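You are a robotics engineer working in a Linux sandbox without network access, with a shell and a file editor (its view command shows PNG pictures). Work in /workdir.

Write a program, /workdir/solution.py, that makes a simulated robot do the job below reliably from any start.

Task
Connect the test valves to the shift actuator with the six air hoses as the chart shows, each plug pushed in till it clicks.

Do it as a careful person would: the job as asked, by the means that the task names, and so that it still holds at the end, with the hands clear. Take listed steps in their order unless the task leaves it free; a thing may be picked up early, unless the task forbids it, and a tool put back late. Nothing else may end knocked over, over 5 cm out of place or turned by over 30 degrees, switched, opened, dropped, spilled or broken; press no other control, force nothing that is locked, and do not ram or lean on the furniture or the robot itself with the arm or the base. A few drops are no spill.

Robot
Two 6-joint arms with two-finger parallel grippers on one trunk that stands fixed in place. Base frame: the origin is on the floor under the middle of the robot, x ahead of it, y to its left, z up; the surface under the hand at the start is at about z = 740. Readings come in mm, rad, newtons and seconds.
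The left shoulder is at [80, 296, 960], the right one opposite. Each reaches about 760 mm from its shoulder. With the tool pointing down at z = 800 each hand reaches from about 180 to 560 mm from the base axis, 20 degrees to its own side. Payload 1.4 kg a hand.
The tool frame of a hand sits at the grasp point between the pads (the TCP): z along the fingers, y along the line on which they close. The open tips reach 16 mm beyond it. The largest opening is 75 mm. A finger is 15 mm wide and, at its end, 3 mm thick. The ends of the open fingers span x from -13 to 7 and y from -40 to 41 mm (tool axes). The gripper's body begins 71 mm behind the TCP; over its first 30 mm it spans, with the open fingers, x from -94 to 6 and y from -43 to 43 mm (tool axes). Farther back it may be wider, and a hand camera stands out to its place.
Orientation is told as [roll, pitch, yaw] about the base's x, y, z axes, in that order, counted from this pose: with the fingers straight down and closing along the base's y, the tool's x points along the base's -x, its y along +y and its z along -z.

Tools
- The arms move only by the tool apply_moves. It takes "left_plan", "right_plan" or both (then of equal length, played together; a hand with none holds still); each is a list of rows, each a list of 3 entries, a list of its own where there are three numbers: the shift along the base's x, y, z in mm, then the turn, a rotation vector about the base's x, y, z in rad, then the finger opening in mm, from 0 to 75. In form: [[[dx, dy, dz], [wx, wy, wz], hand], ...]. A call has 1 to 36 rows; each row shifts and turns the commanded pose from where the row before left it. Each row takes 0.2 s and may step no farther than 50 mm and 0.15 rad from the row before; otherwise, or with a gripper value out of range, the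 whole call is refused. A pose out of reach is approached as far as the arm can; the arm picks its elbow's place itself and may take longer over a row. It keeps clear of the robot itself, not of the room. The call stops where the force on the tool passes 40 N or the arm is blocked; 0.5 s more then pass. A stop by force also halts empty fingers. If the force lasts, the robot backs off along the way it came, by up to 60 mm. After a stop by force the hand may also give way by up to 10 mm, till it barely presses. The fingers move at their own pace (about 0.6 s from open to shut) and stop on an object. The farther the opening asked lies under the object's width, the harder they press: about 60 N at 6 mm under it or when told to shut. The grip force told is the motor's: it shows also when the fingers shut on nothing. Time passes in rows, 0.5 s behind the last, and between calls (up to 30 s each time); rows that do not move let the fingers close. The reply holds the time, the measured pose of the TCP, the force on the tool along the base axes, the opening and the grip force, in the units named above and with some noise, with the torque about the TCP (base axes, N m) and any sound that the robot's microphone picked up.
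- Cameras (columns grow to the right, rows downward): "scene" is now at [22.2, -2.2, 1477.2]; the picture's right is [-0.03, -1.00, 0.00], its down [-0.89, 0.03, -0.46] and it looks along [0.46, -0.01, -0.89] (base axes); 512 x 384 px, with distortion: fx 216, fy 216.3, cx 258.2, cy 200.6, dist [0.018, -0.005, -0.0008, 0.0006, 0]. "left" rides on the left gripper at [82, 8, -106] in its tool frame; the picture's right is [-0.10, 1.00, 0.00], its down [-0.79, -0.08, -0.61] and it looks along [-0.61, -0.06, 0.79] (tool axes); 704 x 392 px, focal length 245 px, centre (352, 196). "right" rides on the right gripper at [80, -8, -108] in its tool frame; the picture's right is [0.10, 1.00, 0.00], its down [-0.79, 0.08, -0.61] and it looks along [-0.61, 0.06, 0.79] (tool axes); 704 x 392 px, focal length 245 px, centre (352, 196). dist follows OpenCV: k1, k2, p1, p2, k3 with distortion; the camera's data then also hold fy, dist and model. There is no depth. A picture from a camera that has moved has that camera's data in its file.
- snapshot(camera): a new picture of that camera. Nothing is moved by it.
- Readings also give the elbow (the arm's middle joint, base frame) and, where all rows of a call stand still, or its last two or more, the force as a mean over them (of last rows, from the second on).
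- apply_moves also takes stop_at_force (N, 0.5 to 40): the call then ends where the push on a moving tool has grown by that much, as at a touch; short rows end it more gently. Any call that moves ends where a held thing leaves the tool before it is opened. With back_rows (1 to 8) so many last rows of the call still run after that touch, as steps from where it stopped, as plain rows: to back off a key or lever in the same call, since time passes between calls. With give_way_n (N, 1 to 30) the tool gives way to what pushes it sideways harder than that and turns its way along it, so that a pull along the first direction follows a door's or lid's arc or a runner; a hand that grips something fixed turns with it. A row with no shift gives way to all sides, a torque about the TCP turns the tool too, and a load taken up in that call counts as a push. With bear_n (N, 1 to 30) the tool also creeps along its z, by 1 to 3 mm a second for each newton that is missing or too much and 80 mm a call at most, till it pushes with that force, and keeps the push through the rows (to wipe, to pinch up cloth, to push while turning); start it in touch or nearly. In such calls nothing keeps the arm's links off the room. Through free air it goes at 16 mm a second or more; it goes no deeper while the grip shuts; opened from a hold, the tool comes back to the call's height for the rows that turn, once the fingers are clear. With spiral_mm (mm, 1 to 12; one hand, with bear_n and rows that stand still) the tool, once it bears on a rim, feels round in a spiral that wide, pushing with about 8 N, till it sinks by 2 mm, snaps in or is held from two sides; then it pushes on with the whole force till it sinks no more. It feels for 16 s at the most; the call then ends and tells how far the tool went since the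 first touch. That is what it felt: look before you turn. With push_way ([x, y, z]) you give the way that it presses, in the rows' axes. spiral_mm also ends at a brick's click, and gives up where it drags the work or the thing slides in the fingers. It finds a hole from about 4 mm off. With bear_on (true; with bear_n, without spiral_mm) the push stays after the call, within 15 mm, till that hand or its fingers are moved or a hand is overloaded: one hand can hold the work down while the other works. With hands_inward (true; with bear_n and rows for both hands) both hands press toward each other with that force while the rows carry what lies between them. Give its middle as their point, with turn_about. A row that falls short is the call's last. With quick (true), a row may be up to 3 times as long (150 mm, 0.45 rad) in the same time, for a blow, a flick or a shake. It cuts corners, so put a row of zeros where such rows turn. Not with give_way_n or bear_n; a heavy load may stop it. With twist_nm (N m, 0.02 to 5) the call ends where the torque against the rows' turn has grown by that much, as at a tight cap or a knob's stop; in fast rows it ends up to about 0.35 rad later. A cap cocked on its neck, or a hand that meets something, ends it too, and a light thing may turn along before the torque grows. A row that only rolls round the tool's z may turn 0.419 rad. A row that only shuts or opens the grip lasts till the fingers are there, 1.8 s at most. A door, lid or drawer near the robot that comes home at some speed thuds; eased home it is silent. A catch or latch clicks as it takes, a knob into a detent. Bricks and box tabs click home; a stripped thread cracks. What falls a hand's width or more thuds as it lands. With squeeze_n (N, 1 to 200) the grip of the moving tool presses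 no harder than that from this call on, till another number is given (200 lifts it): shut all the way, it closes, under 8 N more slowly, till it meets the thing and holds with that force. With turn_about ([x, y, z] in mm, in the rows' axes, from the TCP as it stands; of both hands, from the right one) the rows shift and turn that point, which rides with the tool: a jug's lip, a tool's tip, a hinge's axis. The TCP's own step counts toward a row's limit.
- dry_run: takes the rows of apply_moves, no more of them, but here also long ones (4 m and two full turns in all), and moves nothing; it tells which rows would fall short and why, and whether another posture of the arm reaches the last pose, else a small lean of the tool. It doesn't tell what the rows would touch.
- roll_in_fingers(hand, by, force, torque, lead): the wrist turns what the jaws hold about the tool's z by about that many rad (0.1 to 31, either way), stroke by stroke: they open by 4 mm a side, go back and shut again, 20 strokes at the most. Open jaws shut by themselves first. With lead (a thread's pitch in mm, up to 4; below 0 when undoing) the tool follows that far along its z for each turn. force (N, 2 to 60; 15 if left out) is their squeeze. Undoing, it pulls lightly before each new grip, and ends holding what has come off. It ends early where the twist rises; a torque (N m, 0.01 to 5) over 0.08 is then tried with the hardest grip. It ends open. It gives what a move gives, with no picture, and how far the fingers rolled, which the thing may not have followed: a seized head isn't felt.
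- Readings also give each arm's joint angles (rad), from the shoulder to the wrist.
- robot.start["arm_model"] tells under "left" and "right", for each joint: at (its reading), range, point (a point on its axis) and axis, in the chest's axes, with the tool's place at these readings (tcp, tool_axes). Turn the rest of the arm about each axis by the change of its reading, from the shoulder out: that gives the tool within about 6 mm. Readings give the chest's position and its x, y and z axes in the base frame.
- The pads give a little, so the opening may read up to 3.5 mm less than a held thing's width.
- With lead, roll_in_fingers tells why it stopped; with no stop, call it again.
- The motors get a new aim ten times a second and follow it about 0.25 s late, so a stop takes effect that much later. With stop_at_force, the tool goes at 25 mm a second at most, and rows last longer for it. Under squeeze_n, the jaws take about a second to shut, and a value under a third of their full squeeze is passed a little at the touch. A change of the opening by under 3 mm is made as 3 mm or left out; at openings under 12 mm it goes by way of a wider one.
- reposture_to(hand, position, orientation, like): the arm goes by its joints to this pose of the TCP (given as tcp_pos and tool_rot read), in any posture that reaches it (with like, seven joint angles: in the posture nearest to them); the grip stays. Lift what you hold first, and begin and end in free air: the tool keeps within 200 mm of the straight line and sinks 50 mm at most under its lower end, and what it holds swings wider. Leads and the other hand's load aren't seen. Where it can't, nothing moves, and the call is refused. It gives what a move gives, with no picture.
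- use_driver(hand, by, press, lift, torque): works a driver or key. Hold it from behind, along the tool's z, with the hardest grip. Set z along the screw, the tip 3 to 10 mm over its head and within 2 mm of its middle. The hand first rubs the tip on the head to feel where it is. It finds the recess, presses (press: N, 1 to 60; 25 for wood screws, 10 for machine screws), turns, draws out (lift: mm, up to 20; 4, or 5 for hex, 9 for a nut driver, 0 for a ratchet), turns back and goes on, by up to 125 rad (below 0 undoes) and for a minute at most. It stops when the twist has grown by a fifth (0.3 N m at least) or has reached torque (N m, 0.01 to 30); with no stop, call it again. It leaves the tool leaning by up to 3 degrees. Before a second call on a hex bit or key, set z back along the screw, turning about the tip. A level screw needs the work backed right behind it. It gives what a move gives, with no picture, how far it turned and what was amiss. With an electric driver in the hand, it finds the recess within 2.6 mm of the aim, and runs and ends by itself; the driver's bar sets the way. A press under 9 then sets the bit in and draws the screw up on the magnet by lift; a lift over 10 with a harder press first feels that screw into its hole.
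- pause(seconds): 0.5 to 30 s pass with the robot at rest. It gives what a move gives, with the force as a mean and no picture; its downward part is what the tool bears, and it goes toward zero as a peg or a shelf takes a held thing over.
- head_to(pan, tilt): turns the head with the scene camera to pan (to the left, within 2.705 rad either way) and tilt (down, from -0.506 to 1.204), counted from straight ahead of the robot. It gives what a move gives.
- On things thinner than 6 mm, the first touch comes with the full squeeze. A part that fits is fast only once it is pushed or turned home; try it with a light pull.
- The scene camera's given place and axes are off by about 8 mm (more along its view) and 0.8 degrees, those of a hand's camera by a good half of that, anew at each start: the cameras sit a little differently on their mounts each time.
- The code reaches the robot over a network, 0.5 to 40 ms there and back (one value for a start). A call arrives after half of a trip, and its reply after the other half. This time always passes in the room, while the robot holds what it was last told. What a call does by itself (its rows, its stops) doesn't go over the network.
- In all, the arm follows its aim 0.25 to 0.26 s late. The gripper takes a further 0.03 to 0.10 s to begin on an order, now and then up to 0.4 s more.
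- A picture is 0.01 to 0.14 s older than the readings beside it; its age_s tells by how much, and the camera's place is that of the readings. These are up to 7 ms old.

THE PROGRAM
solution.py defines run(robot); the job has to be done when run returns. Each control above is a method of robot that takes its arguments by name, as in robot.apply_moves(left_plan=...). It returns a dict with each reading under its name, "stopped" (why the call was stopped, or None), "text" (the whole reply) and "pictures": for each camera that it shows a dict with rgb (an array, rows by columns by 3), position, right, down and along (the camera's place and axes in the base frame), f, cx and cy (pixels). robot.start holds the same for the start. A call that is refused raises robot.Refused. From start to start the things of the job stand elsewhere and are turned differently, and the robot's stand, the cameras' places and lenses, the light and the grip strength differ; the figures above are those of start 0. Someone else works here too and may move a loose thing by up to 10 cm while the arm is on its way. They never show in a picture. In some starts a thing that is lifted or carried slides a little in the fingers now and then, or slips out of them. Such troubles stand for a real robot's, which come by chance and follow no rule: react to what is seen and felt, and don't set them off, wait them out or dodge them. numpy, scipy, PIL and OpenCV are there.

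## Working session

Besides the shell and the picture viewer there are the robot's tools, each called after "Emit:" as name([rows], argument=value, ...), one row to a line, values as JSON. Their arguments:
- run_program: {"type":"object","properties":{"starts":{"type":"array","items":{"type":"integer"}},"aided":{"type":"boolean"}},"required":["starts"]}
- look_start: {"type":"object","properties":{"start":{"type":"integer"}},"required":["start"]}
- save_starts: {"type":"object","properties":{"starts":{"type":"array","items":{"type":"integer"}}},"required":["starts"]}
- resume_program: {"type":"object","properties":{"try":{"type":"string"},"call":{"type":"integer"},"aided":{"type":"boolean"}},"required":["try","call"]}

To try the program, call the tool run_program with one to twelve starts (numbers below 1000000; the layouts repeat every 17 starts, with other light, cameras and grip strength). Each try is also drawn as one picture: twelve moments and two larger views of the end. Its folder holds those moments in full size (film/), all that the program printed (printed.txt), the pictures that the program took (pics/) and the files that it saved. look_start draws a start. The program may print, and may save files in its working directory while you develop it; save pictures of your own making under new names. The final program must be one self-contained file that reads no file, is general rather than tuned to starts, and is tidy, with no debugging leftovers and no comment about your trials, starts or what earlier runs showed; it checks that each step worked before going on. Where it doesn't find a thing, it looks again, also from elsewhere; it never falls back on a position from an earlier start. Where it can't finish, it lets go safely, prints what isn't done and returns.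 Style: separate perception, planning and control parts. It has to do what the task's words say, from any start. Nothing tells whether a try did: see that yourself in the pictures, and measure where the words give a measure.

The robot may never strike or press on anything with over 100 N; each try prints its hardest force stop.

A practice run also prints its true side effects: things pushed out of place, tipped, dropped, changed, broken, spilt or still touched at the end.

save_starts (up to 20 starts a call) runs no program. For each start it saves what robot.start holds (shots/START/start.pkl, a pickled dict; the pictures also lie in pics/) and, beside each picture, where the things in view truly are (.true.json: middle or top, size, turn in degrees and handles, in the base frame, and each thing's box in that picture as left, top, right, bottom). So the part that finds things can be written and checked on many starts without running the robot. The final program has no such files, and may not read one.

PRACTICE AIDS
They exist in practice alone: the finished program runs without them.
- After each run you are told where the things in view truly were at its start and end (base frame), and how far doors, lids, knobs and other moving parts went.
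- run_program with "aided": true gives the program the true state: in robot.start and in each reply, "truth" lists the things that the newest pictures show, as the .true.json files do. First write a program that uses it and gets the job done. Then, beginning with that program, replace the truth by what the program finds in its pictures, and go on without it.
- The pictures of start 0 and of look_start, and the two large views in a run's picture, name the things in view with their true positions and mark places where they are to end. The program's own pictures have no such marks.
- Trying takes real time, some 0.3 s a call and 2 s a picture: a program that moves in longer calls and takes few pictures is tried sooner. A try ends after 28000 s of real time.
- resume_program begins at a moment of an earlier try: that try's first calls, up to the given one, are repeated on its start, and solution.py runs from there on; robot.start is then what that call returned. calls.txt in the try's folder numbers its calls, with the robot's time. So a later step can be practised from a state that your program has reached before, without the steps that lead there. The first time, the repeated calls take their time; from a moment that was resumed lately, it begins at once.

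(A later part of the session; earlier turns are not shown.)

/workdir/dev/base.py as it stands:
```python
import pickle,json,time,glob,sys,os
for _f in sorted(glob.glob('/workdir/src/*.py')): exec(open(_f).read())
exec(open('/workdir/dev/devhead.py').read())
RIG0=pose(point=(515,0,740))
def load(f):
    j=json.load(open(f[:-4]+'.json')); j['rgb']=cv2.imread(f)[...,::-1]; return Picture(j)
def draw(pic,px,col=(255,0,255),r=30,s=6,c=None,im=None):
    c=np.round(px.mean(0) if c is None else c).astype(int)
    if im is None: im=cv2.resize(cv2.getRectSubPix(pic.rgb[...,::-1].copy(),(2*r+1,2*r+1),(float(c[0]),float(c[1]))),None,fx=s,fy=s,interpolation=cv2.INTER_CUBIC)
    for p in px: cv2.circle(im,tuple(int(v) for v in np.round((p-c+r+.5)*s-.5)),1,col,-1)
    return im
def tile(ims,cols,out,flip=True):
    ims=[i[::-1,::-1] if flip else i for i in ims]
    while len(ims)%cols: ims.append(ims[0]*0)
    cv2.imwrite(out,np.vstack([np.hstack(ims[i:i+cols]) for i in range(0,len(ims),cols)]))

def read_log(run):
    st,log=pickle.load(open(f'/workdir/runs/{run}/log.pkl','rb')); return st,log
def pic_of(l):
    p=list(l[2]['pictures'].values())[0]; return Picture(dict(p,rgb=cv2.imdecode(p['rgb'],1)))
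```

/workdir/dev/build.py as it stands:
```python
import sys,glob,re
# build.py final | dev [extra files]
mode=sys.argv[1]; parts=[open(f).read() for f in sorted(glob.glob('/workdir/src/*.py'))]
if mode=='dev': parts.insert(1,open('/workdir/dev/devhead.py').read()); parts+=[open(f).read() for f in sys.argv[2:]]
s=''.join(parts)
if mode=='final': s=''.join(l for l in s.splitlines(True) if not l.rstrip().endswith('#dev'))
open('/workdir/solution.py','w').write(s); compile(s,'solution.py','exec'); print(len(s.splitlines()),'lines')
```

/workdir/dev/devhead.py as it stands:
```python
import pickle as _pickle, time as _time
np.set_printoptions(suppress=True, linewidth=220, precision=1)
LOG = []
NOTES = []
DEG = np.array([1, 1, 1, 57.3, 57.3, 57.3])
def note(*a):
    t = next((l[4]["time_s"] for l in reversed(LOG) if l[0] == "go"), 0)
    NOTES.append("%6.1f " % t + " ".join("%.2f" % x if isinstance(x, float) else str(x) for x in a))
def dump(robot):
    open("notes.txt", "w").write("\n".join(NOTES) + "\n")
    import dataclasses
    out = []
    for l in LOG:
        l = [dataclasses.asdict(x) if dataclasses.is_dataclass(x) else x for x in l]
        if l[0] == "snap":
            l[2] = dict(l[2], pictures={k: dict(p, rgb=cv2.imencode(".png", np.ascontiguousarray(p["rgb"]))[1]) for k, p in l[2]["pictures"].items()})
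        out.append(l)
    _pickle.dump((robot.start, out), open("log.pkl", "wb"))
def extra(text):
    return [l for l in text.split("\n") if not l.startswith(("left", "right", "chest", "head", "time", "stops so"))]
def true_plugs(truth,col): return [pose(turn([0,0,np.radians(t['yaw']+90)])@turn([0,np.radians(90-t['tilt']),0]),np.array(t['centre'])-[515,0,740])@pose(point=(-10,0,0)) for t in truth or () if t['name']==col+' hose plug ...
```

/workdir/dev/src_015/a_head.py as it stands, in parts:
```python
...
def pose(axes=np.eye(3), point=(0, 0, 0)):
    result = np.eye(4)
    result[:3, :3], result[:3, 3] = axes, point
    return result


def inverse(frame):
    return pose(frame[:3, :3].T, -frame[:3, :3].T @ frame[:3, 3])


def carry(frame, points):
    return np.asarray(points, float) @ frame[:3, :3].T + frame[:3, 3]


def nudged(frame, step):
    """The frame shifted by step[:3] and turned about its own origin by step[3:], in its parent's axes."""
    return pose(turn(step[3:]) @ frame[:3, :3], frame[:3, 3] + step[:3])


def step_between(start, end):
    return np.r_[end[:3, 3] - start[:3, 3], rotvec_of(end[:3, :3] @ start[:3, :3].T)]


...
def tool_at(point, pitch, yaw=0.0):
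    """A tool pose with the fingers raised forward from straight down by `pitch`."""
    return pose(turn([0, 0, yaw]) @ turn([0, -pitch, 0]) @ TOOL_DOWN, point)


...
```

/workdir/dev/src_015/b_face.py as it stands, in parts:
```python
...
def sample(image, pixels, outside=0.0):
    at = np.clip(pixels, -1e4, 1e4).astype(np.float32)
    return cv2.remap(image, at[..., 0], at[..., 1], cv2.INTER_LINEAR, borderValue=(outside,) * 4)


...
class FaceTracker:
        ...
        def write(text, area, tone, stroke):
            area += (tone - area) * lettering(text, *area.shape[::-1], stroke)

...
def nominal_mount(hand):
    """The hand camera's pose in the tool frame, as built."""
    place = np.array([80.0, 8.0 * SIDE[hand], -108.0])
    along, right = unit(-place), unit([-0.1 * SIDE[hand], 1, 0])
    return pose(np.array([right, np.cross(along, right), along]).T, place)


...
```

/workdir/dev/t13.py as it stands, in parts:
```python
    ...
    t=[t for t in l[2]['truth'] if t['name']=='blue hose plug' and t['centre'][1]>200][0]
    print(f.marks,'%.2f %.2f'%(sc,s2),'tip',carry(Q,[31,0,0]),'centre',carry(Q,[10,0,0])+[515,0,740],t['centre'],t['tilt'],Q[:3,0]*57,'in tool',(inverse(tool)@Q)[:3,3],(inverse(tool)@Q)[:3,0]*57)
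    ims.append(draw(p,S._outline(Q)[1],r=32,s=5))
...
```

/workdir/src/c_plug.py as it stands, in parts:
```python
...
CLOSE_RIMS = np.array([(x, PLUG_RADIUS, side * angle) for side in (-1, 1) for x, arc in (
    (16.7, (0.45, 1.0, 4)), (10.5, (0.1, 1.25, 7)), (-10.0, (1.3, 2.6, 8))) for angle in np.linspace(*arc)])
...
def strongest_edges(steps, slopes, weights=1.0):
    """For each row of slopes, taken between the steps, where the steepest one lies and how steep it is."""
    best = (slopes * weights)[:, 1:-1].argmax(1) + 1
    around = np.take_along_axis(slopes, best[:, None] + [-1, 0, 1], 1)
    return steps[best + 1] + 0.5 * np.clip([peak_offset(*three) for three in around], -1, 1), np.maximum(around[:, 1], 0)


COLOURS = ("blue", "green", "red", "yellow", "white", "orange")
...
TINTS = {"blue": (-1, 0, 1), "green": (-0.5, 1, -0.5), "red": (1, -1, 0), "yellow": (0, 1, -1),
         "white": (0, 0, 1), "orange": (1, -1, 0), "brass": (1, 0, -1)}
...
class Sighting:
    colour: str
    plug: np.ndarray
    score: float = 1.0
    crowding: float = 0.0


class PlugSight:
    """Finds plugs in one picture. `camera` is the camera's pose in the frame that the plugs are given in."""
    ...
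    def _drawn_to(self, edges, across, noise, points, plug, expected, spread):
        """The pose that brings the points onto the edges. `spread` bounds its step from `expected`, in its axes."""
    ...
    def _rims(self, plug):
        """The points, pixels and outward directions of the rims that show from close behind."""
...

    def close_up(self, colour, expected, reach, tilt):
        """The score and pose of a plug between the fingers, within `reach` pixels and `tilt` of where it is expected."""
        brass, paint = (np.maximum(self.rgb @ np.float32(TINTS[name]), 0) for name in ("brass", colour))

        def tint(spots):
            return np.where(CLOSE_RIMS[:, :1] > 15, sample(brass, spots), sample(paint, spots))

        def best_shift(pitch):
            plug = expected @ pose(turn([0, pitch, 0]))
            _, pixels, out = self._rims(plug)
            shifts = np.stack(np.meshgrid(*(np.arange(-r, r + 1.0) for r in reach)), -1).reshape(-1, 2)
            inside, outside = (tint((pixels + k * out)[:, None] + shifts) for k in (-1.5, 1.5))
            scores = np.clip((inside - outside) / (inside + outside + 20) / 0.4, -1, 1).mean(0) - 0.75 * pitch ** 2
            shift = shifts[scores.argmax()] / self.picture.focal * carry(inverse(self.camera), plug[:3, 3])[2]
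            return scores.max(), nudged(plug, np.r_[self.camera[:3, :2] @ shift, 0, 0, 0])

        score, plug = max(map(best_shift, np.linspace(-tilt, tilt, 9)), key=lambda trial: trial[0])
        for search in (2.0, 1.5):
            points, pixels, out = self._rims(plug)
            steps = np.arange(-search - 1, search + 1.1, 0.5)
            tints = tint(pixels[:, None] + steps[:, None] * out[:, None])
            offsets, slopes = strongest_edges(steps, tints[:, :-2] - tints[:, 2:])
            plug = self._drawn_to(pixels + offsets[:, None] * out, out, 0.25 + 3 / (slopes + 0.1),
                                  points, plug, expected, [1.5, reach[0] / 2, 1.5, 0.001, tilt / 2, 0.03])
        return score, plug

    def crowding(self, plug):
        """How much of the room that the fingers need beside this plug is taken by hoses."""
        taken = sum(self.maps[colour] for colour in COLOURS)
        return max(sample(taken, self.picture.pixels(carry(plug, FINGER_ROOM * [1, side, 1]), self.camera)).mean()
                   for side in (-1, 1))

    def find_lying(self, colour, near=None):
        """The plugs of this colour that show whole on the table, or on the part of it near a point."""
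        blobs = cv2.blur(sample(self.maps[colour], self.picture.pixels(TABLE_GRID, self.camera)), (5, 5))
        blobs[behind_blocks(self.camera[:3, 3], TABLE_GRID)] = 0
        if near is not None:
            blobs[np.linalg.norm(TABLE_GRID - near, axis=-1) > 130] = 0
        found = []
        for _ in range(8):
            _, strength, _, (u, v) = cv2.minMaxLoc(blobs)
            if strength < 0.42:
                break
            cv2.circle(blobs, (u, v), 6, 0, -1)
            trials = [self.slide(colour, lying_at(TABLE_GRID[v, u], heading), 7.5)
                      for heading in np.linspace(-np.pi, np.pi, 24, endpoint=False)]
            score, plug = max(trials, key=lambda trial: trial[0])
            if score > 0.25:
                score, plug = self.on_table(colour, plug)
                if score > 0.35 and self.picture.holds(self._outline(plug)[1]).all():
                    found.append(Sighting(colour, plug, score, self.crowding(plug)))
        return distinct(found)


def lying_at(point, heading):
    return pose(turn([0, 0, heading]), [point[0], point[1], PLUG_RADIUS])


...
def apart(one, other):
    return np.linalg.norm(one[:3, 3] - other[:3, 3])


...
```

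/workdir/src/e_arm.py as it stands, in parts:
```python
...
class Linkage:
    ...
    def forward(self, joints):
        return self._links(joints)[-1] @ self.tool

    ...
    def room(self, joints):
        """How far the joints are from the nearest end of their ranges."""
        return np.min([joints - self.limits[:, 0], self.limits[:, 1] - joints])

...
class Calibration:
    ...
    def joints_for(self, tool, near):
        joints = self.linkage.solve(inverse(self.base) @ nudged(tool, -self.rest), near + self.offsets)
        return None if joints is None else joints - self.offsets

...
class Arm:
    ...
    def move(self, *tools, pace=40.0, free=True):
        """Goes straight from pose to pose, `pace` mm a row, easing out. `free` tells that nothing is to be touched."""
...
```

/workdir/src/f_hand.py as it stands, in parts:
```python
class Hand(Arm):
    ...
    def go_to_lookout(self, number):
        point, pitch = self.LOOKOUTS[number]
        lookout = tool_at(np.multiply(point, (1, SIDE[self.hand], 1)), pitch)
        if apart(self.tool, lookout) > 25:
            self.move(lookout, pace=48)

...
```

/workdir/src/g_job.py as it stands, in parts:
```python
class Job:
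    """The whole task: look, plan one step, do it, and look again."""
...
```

```bash
cd /workdir && cp -r src dev/src_016 && cat > dev/x7.py <<'E'

def run(robot):
    job=Job(robot); h=job.hands['left']; job.hands['right'].go_to_lookout(2); h.move(tool_at((-120,200,150),0.4)); out=[]
    for pitch in (0.55,0.0):
      for yaw in (-1.2,-0.6,0,0.6,1.0):
        for y in (-100,0,100,200,300,420):
            for x in (-170,-200,-230,-260,-290):
                t=lying_at((x,y),yaw)@tool_at((-10,0,13),pitch); q=h.calibration.joints_for(t,h.linkage.rest)
                if q is None or h.linkage.room(q)<0.02: out.append((pitch,yaw,y,x,q,'lim')); continue
                s=step_between(h.aim,h.linkage.forward(q))
                r=robot.dry_run(left_plan=[[s[:3].tolist(),s[3:].tolist(),75]])
                out.append((pitch,yaw,y,x,q,r['text']))
    _pickle.dump(out,open('dry.pkl','wb'))
E
python dev/build.py dev dev/x7.py
```

```text
1205 lines
```

Emit:
run_program(starts=[0], aided=true)

```text
start 0: the program ran to its end; ended at 12 s after 282 calls; force stops 0; side effects: none; picture: runs/017_start0/film.png
truly, at the start (base frame, mm): blue air hose middle [344.0, 191.0, 743.0]; blue hose plug middle [475.0, 220.0, 748.0], turned -95.0 degrees; blue hose plug middle [468.0, 140.0, 748.0], turned -95.0 degrees; green air hose middle [303.0, -62.0, 744.0]; green hose plug middle [430.0, -28.0, 748.0], turned -95.0 degrees; green hose plug middle [429.0, -108.0, 748.0], turned -92.0 degrees; red air hose middle [388.0, 360.0, 743.0]; red hose plug middle [506.0, 423.0, 748.0], turned -79.0 degrees; red hose plug middle [521.0, 344.0, 748.0], turned -79.0 degrees; yellow air hose middle [332.0, -168.0, 743.0]; yellow hose plug middle [464.0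, -149.0, 748.0], turned -99.0 degrees; yellow hose plug middle [451.0, -228.0, 748.0], turned -99.0 degrees; white air hose middle [327.0, 12.0, 744.0]; white hose plug middle [435.0, 89.0, 748.0], turned -71.0 degrees; white hose plug middle [460.0, 12.0, 748.0], turned -77.0 degrees; orange air hose middle [251.0, -400.0, 743.0]
truly, at the end (base frame, mm): blue air hose middle [344.0, 191.0, 743.0]; blue hose plug middle [475.0, 220.0, 748.0], turned -95.0 degrees; blue hose plug middle [468.0, 140.0, 748.0], turned -95.0 degrees; green air hose middle [303.0, -62.0, 744.0]; green hose plug middle [430.0, -28.0, 748.0], turned -95.0 degrees; green hose plug middle [429.0, -108.0, 748.0], turned -92.0 degrees; red air hose middle [388.0, 360.0, 743.0]; red hose plug middle [506.0, 423.0, 748.0], turned -79.0 degrees; red hose plug middle [521.0, 344.0, 748.0], turned -79.0 degrees; yellow air hose middle [332.0, -168.0, 743.0]; yellow hose plug middle [464.0, -149.0, 748.0], turned -99.0 degrees; yellow hose plug middle [451.0, -228.0, 748.0], turned -99.0 degrees; white air hose middle [327.0, 12.0, 744.0]; white hose plug middle [435.0, 89.0, 748.0], turned -71.0 degrees; white hose plug middle [460.0, 12.0, 748.0], turned -77.0 degrees; orange air hose middle [251.0, -400.0, 743.0]
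```

```bash
cd /workdir && python - <<'E'
import pickle,re,collections,numpy as np
o=pickle.load(open('runs/017_start0/dry.pkl','rb'))
c=collections.Counter(re.sub(r'[-\d.]+','#',x[5])[:260] for x in o)
for k,v in c.most_common(6): print(v,repr(k))
ok=c.most_common(8)
def f(x):
    t=x[5]
    if t=='lim': return ' lim'
    m=re.search(r'(\d+) mm',t)
    return '%4s'%m.group(1) if 'short' in t and m else '   .'
for i in range(0,len(o),30):
    print(o[i][:2],' | '.join(''.join(f(x) for x in o[j:j+5]) for j in range(i,i+30,5)))
E
```

```text
209 'every row is in reach'
70 "left hand would fall short: row # (row #: the arm would meet the robot's body; short by # mm and # rad; no clear posture reaches the last pose from here; it does with the tool turned by [#, #, #] rad about the base axes)"
20 'lim'
1 "left hand would fall short: row # (row #: the arm would meet the robot's body; short by # mm and # rad; another posture of the arm reaches the last pose)"
(0.55, -1.2)    .   .   .   .   0 |    .   .   .   .   0 |    .   .   .   .   0 |    .   .   .   .   0 |    .   .   .   .   0 |    .   .   . lim lim
(0.55, -0.6)    .   .   0   0   0 |    .   .   0   0   0 |    .   .   0   0   0 |    .   .   0   0 lim |    .   .   0   0 lim |    .   .   .   0   0
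(0.55, 0)    .   0   0   0   0 |    .   0   0   0   0 |    .   0   0   0   0 |    .   0   0   0   0 |    .   0   0 lim lim |    .   0   0   0   0
(0.55, 0.6)    .   .   0   0   0 |    .   .   0   0   0 |    .   .   0   0   0 |    .   .   0   0   0 |    .   .   0   0 lim |    .   .   0   0   0
(0.55, 1.0)  lim lim lim lim lim |    . lim lim lim lim |    .   .   . lim lim |    .   .   .   0   0 |    .   .   .   0   0 |    .   .   .   0   0
(0.0, -1.2)    .   .   .   .   0 |    .   .   .   .   0 |    .   .   .   .   0 |    .   .   .   .   0 |    .   .   .   .   0 |    .   .   .   .   0
(0.0, -0.6)    .   .   .   .   . |    .   .   .   .   . |    .   .   .   .   . |    .   .   .   .   . |    .   .   .   .   . |    .   .   .   .   .
(0.0, 0)    .   .   .   .   . |    .   .   .   .   . |    .   .   .   .   . |    .   .   .   .   . |    .   .   .   .   . |    .   .   .   .   .
(0.0, 0.6)    .   .   .   .   . |    .   .   .   .   . |    .   .   .   .   . |    .   .   .   .   . |    .   .   .   .   . |    .   .   .   .   .
(0.0, 1.0)    .   .   . lim lim |    .   .   .   .   . |    .   .   .   .   . |    .   .   .   .   . |    .   .   .   .   . |    .   .   .   .   .
```

```bash
cd /workdir && cat > dev/x7.py <<'E'

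def run(robot):
    job=Job(robot); h=job.hands['left']; job.hands['right'].go_to_lookout(2); h.move(tool_at((-120,200,150),0.4)); out=[]
    for pitch,yaw,y in ((0.55,0,0),(0.55,0,400),(0.4,0,0),(0.25,0,0),(0.1,0,0),(0.55,-1.0,0),(0.25,1.0,100),(0,-1.57,0)):
        row=[]
        for z in (21,45,70,100,140):
            lo,hi=-330,-140
            for _ in range(6):
                x=(lo+hi)/2; t=tool_at((x,y,z),pitch,yaw); q=h.calibration.joints_for(t,h.linkage.rest)
                ok=q is not None and h.linkage.room(q)>0.0
                if ok:
                    s=step_between(h.aim,h.linkage.forward(q)); ok='every row' in robot.dry_run(left_plan=[[s[:3].tolist(),s[3:].tolist(),75]])['text']; why='b'
                else: why='j'
                if ok: hi=x
                else: lo=x; w=why
            c=(RIG@tool_at((hi,y,z),pitch,yaw)@nominal_mount('left'))[:3,3]
            row.append('%.0f%s cam(%.0f,%.0f)'%(hi,w,c[0],c[2]))
        print(pitch,yaw,y,' '.join(row))
RIG=pose(point=(515,0,740))
E
python dev/build.py dev dev/x7.py
```

```text
1211 lines
```

Emit:
run_program(starts=[0], aided=true)

```text
start 0: the program ran to its end; ended at 11 s after 242 calls; force stops 0; side effects: none; picture: runs/018_start0/film.png
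truly, at the start (base frame, mm): blue air hose middle [344.0, 191.0, 743.0]; blue hose plug middle [475.0, 220.0, 748.0], turned -95.0 degrees; blue hose plug middle [468.0, 140.0, 748.0], turned -95.0 degrees; green air hose middle [303.0, -62.0, 744.0]; green hose plug middle [430.0, -28.0, 748.0], turned -95.0 degrees; green hose plug middle [429.0, -108.0, 748.0], turned -92.0 degrees; red air hose middle [388.0, 360.0, 743.0]; red hose plug middle [506.0, 423.0, 748.0], turned -79.0 degrees; red hose plug middle [521.0, 344.0, 748.0], turned -79.0 degrees; yellow air hose middle [332.0, -168.0, 743.0]; yellow hose plug middle [464.0, -149.0, 748.0], turned -99.0 degrees; yellow hose plug middle [451.0, -228.0, 748.0], turned -99.0 degrees; white air hose middle [327.0, 12.0, 744.0]; white hose plug middle [435.0, 89.0, 748.0], turned -71.0 degrees; white hose plug middle [460.0, 12.0, 748.0], turned -77.0 degrees; orange air hose middle [251.0, -400.0, 743.0]
truly, at the end (base frame, mm): blue air hose middle [344.0, 191.0, 743.0]; blue hose plug middle [475.0, 220.0, 748.0], turned -95.0 degrees; blue hose plug middle [468.0, 140.0, 748.0], turned -95.0 degrees; green air hose middle [303.0, -62.0, 744.0]; green hose plug middle [430.0, -28.0, 748.0], turned -95.0 degrees; green hose plug middle [429.0, -108.0, 748.0], turned -92.0 degrees; red air hose middle [388.0, 360.0, 743.0]; red hose plug middle [506.0, 423.0, 748.0], turned -79.0 degrees; red hose plug middle [521.0, 344.0, 748.0], turned -79.0 degrees; yellow air hose middle [332.0, -168.0, 743.0]; yellow hose plug middle [464.0, -149.0, 748.0], turned -99.0 degrees; yellow hose plug middle [451.0, -228.0, 748.0], turned -99.0 degrees; white air hose middle [327.0, 12.0, 744.0]; white hose plug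 middle [435.0, 89.0, 748.0], turned -71.0 degrees; white hose plug middle [460.0, 12.0, 748.0], turned -77.0 degrees; orange air hose middle [251.0, -400.0, 743.0]
0.55 0 0 -199b cam(191,811) -199b cam(191,835) -214b cam(176,860) -327b cam(63,890) -327b cam(63,930)
0.55 0 400 -199b cam(191,811) -199b cam(191,835) -214b cam(176,860) -324b cam(66,890) -312b cam(78,930)
0.4 0 0 -208b cam(191,829) -214b cam(185,853) -324b cam(75,878) -327b cam(72,908) -327b cam(72,948)
0.25 0 0 -223b cam(188,846) -327b cam(84,870) -327b cam(84,895) -327b cam(84,925) -327b cam(84,965)
0.1 0 0 -294b cam(130,860) -327b cam(98,884) -327b cam(98,909) -327b cam(98,939) -327b cam(98,979)
0.55 -1.0 0 -268b cam(187,811) -268b cam(187,835) -277b cam(178,860) -300b cam(154,890) -327b cam(127,930)
0.25 1.0 100 -265b cam(187,846) -288b cam(164,870) -291b cam(161,895) -306b cam(146,925) -327b cam(125,965)
0 -1.57 0 -288b cam(234,869) -288b cam(234,893) -291b cam(232,918) -303b cam(220,948) -327b cam(196,988)
```

```bash
cd /workdir && cat runs/018_start0/printed.txt
```

```text
0.55 0 0 -199b cam(191,811) -199b cam(191,835) -214b cam(176,860) -327b cam(63,890) -327b cam(63,930)
0.55 0 400 -199b cam(191,811) -199b cam(191,835) -214b cam(176,860) -324b cam(66,890) -312b cam(78,930)
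0.4 0 0 -208b cam(191,829) -214b cam(185,853) -324b cam(75,878) -327b cam(72,908) -327b cam(72,948)
0.25 0 0 -223b cam(188,846) -327b cam(84,870) -327b cam(84,895) -327b cam(84,925) -327b cam(84,965)
0.1 0 0 -294b cam(130,860) -327b cam(98,884) -327b cam(98,909) -327b cam(98,939) -327b cam(98,979)
0.55 -1.0 0 -268b cam(187,811) -268b cam(187,835) -277b cam(178,860) -300b cam(154,890) -327b cam(127,930)
0.25 1.0 100 -265b cam(187,846) -288b cam(164,870) -291b cam(161,895) -306b cam(146,925) -327b cam(125,965)
0 -1.57 0 -288b cam(234,869) -288b cam(234,893) -291b cam(232,918) -303b cam(220,948) -327b cam(196,988)
```

```bash
cd /workdir && for k in 0 2 4 10; do grep "STEP\|TROUBLE" runs/015_start$k/notes.txt | awk '{ if ($2=="STEP") printf "%s%s%s ", substr($3,1,1), toupper(substr($4,1,1)), ($0 ~ /None/ ? "~" : ""); else printf "![%s %s %s] ", $3,$4,$5 }'; echo; done; python - <<'E'
import cv2,numpy as np
im=cv2.imread('runs/015_start10/film.png'); print(im.shape)
ims=[cv2.imread(f'runs/015_start{k}/film.png') for k in (0,2,4,10)]
h=im.shape[0]
cv2.imwrite('v/m.png',np.vstack([cv2.resize(i[h*3//5:],None,fx=.6,fy=.6,interpolation=cv2.INTER_AREA) for i in ims]))
E
```

```text
lB rG ![the plug did] lW rY ![the plug did] lR lR rW ![stopped in row] rG lG ![the fingers did] rW rY rY~ lY ![the fingers did] rO lG ![stopped in row] lO ![the fingers did] 
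rY rG lW lB lG ![the plug did] rO rW rB ![the fingers did] rO ![stopped in row] 
rY ![the plug is] lW ![the plug is] rB lB rG lG ![the fingers did] rY ![the plug is] lW lR lR rW ![the fingers did] rY ![the plug is] rO ![the plug is] rW ![the fingers did] rY ![the plug is] rY ![the plug is] 
lB rG rY lG rO lW lO ![the fingers did] rW lB lR rY ![the fingers did] rO lY ![the plug did] lR lY ![the plug is] lY ![stopped in row] 
(1000, 1280, 3)
```

View /workdir/v/m.png

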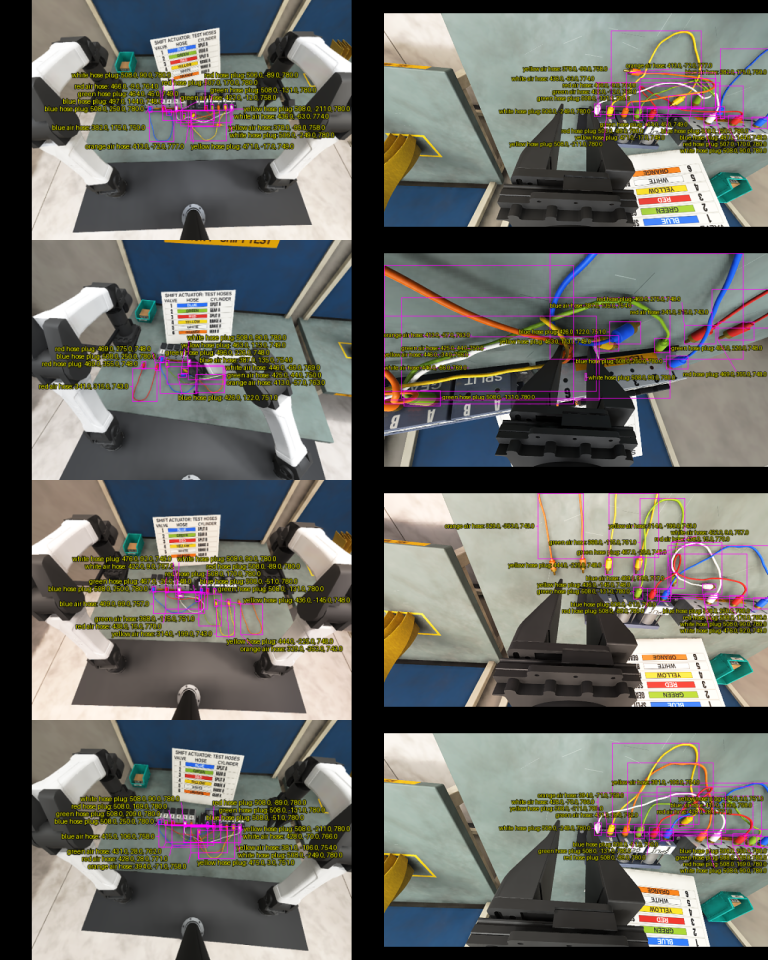

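```bash
cd /workdir && python - <<'E'
import re
p='src/c_plug.py'; s=open(p).read()
a=s.index("    def close_up("); b=s.index("    def find_lying(")
s=s[:a]+'''    def close_up(self, colour, expected, reach):
        """The score and pose of a plug between the fingers, within `reach` pixels of where it is expected.
        The view from behind tells little of its tilt and its place along its axis, so these are kept."""
        brass, paint = (np.maximum(self.rgb @ np.float32(TINTS[name]), 0) for name in ("brass", colour))

        def tint(spots):
            return np.where(CLOSE_RIMS[:, :1] > 15, sample(brass, spots), sample(paint, spots))

        _, pixels, out = self._rims(expected)
        shifts = np.stack(np.meshgrid(*(np.arange(-r, r + 1.0) for r in reach)), -1).reshape(-1, 2)
        inside, outside = (tint((pixels + k * out)[:, None] + shifts) for k in (-1.5, 1.5))
        scores = np.clip((inside - outside) / (inside + outside + 20) / 0.4, -1, 1).mean(0)
        shift = shifts[scores.argmax()] / self.picture.focal * carry(inverse(self.camera), expected[:3, 3])[2]
        plug = nudged(expected, np.r_[self.camera[:3, :2] @ shift, 0, 0, 0])
        for search in (2.0, 1.5):
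            points, pixels, out = self._rims(plug)
            steps = np.arange(-search - 1, search + 1.1, 0.5)
            tints = tint(pixels[:, None] + steps[:, None] * out[:, None])
            offsets, slopes = strongest_edges(steps, tints[:, :-2] - tints[:, 2:])
            plug = self._drawn_to(pixels + offsets[:, None] * out, out, 0.25 + 3 / (slopes + 0.1),
                                  points, plug, expected, [0.1, 4, 4, 0.001, 0.005, 0.02])
        return scores.max(), plug

    def cover(self, colour, plug):
        """How much of this plug lies under hoses of other colours, which show on it and beside it."""
        on, beside = (self.picture.pixels(carry(plug, points), self.camera) for points in (PLUG_TOP, PLUG_FLANKS))
        return max(min(sample(self.maps[other], on).mean(), 2 * sample(self.maps[other], beside).mean())
                   for other in COLOURS if other != colour)

'''+s[b:]
s=re.sub(r"FINGER_ROOM = .*\n",'''PLUG_TOP = np.stack(np.broadcast_arrays(*np.meshgrid(np.arange(-9.0, 9), np.arange(-5.0, 6)), 6), -1)
PLUG_FLANKS = np.stack(np.broadcast_arrays(*np.meshgrid(np.arange(-18.0, 14), [-14, -12, 12, 14]), 4), -1)
''',s)
s=s.replace("self.crowding(plug)","self.cover(colour, plug)").replace("    crowding: float = 0.0","    cover: float = 0.0")
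open(p,'w').write(s)
E
cat > dev/t32.py <<'E'
exec(open('/workdir/dev/base.py').read())
E={}
for s in pickle.load(open('dev/held2.pkl','rb')):
    for k in s['looks'][:5]:
        if k['true'] is None or apart(k['true'],k['tool']@s['prior'])>12: continue
        sight=PlugSight(pic_of(k['l']),k['l'][6]); ex=k['tool']@s['prior']; sc,pl=sight.close_up(s['col'],ex,(5,9))
        eye=k['l'][6][:3,3]; tt=carry(k['true'],[31,0,0]); f=lambda P:(lambda t:(eye+(t-eye)*(tt[0]-eye[0])/(t[0]-eye[0])-tt)[1:])(carry(P,[31,0,0]))
        E.setdefault(s['col'],[]).append(np.r_[sc,f(ex),f(pl),np.linalg.norm(step_between(ex,pl)[:3])])
np.set_printoptions(precision=2)
for c,e in E.items(): e=np.array(e); print(c,len(e),'mean',e.mean(0),'sd',e.std(0),'min score',e[:,0].min().round(2),'max shift',e[:,-1].max().round(1))
E
python dev/t32.py
```

```text
yellow 35 mean [ 0.95  0.44  0.24 -0.01 -0.22  1.17] sd [0.03 0.79 0.73 0.38 0.52 0.93] min score 0.87 max shift 3.5
white 50 mean [ 0.91  0.42 -0.13  0.15 -0.08  1.16] sd [0.08 0.68 1.77 0.4  0.57 0.97] min score 0.67 max shift 3.8
green 25 mean [ 0.98  0.42  0.59  0.03 -0.06  1.01] sd [0.02 0.32 0.5  0.34 0.45 0.4 ] min score 0.91 max shift 1.9
blue 45 mean [ 0.98  0.55 -0.25  0.07 -0.15  0.77] sd [0.02 0.92 0.39 0.38 0.47 0.5 ] min score 0.95 max shift 1.7
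red 5 mean [ 0.9  -0.13 -0.43  0.09 -0.42  0.41] sd [0.01 0.33 0.34 0.36 0.3  0.04] min score 0.88 max shift 0.5
```

```bash
cd /workdir && cat > dev/t33.py <<'E'
exec(open('/workdir/dev/base.py').read())
res=[]
for run in sys.argv[1:]:
    st,log=read_log(run); pairs=[(a,b) for a,b in zip(log,log[1:]) if a[0]==b[0]=='snap' and a[1]!=b[1]]
    for pair in pairs[0:14:3]:
        for k in pair:
            s=PlugSight(pic_of(k),k[6])
            for c in COLOURS:
                for f in s.find_lying(c):
                    if f.plug[0,3]<-20 and abs(f.plug[1,3]-k[6][1,3])<290:
                        im=draw(s.picture,np.zeros((0,2)),c=s.picture.pixels(f.plug[:3,3],k[6]),r=20,s=3)[::-1,::-1].copy(); cv2.putText(im,'%.2f %.2f'%(f.cover,f.score),(2,12),0,.45,(255,0,255),1); res.append((f.cover,im))
res.sort(key=lambda r:-r[0]); print(len(res),np.round([r[0] for r in res[::15]],3).tolist())
tile([r[1] for r in res[:72]],12,'v/m.png',False)
E
python dev/t33.py 016_start{3,4,6,9,10}
```

```text
279 [0.08699999749660492, 0.009999999776482582, 0.004000000189989805, 0.0020000000949949026, 0.0010000000474974513, 0.0, 0.0, 0.0, 0.0, 0.0, 0.0, 0.0, 0.0, 0.0, 0.0, 0.0, 0.0, 0.0, 0.0]
```

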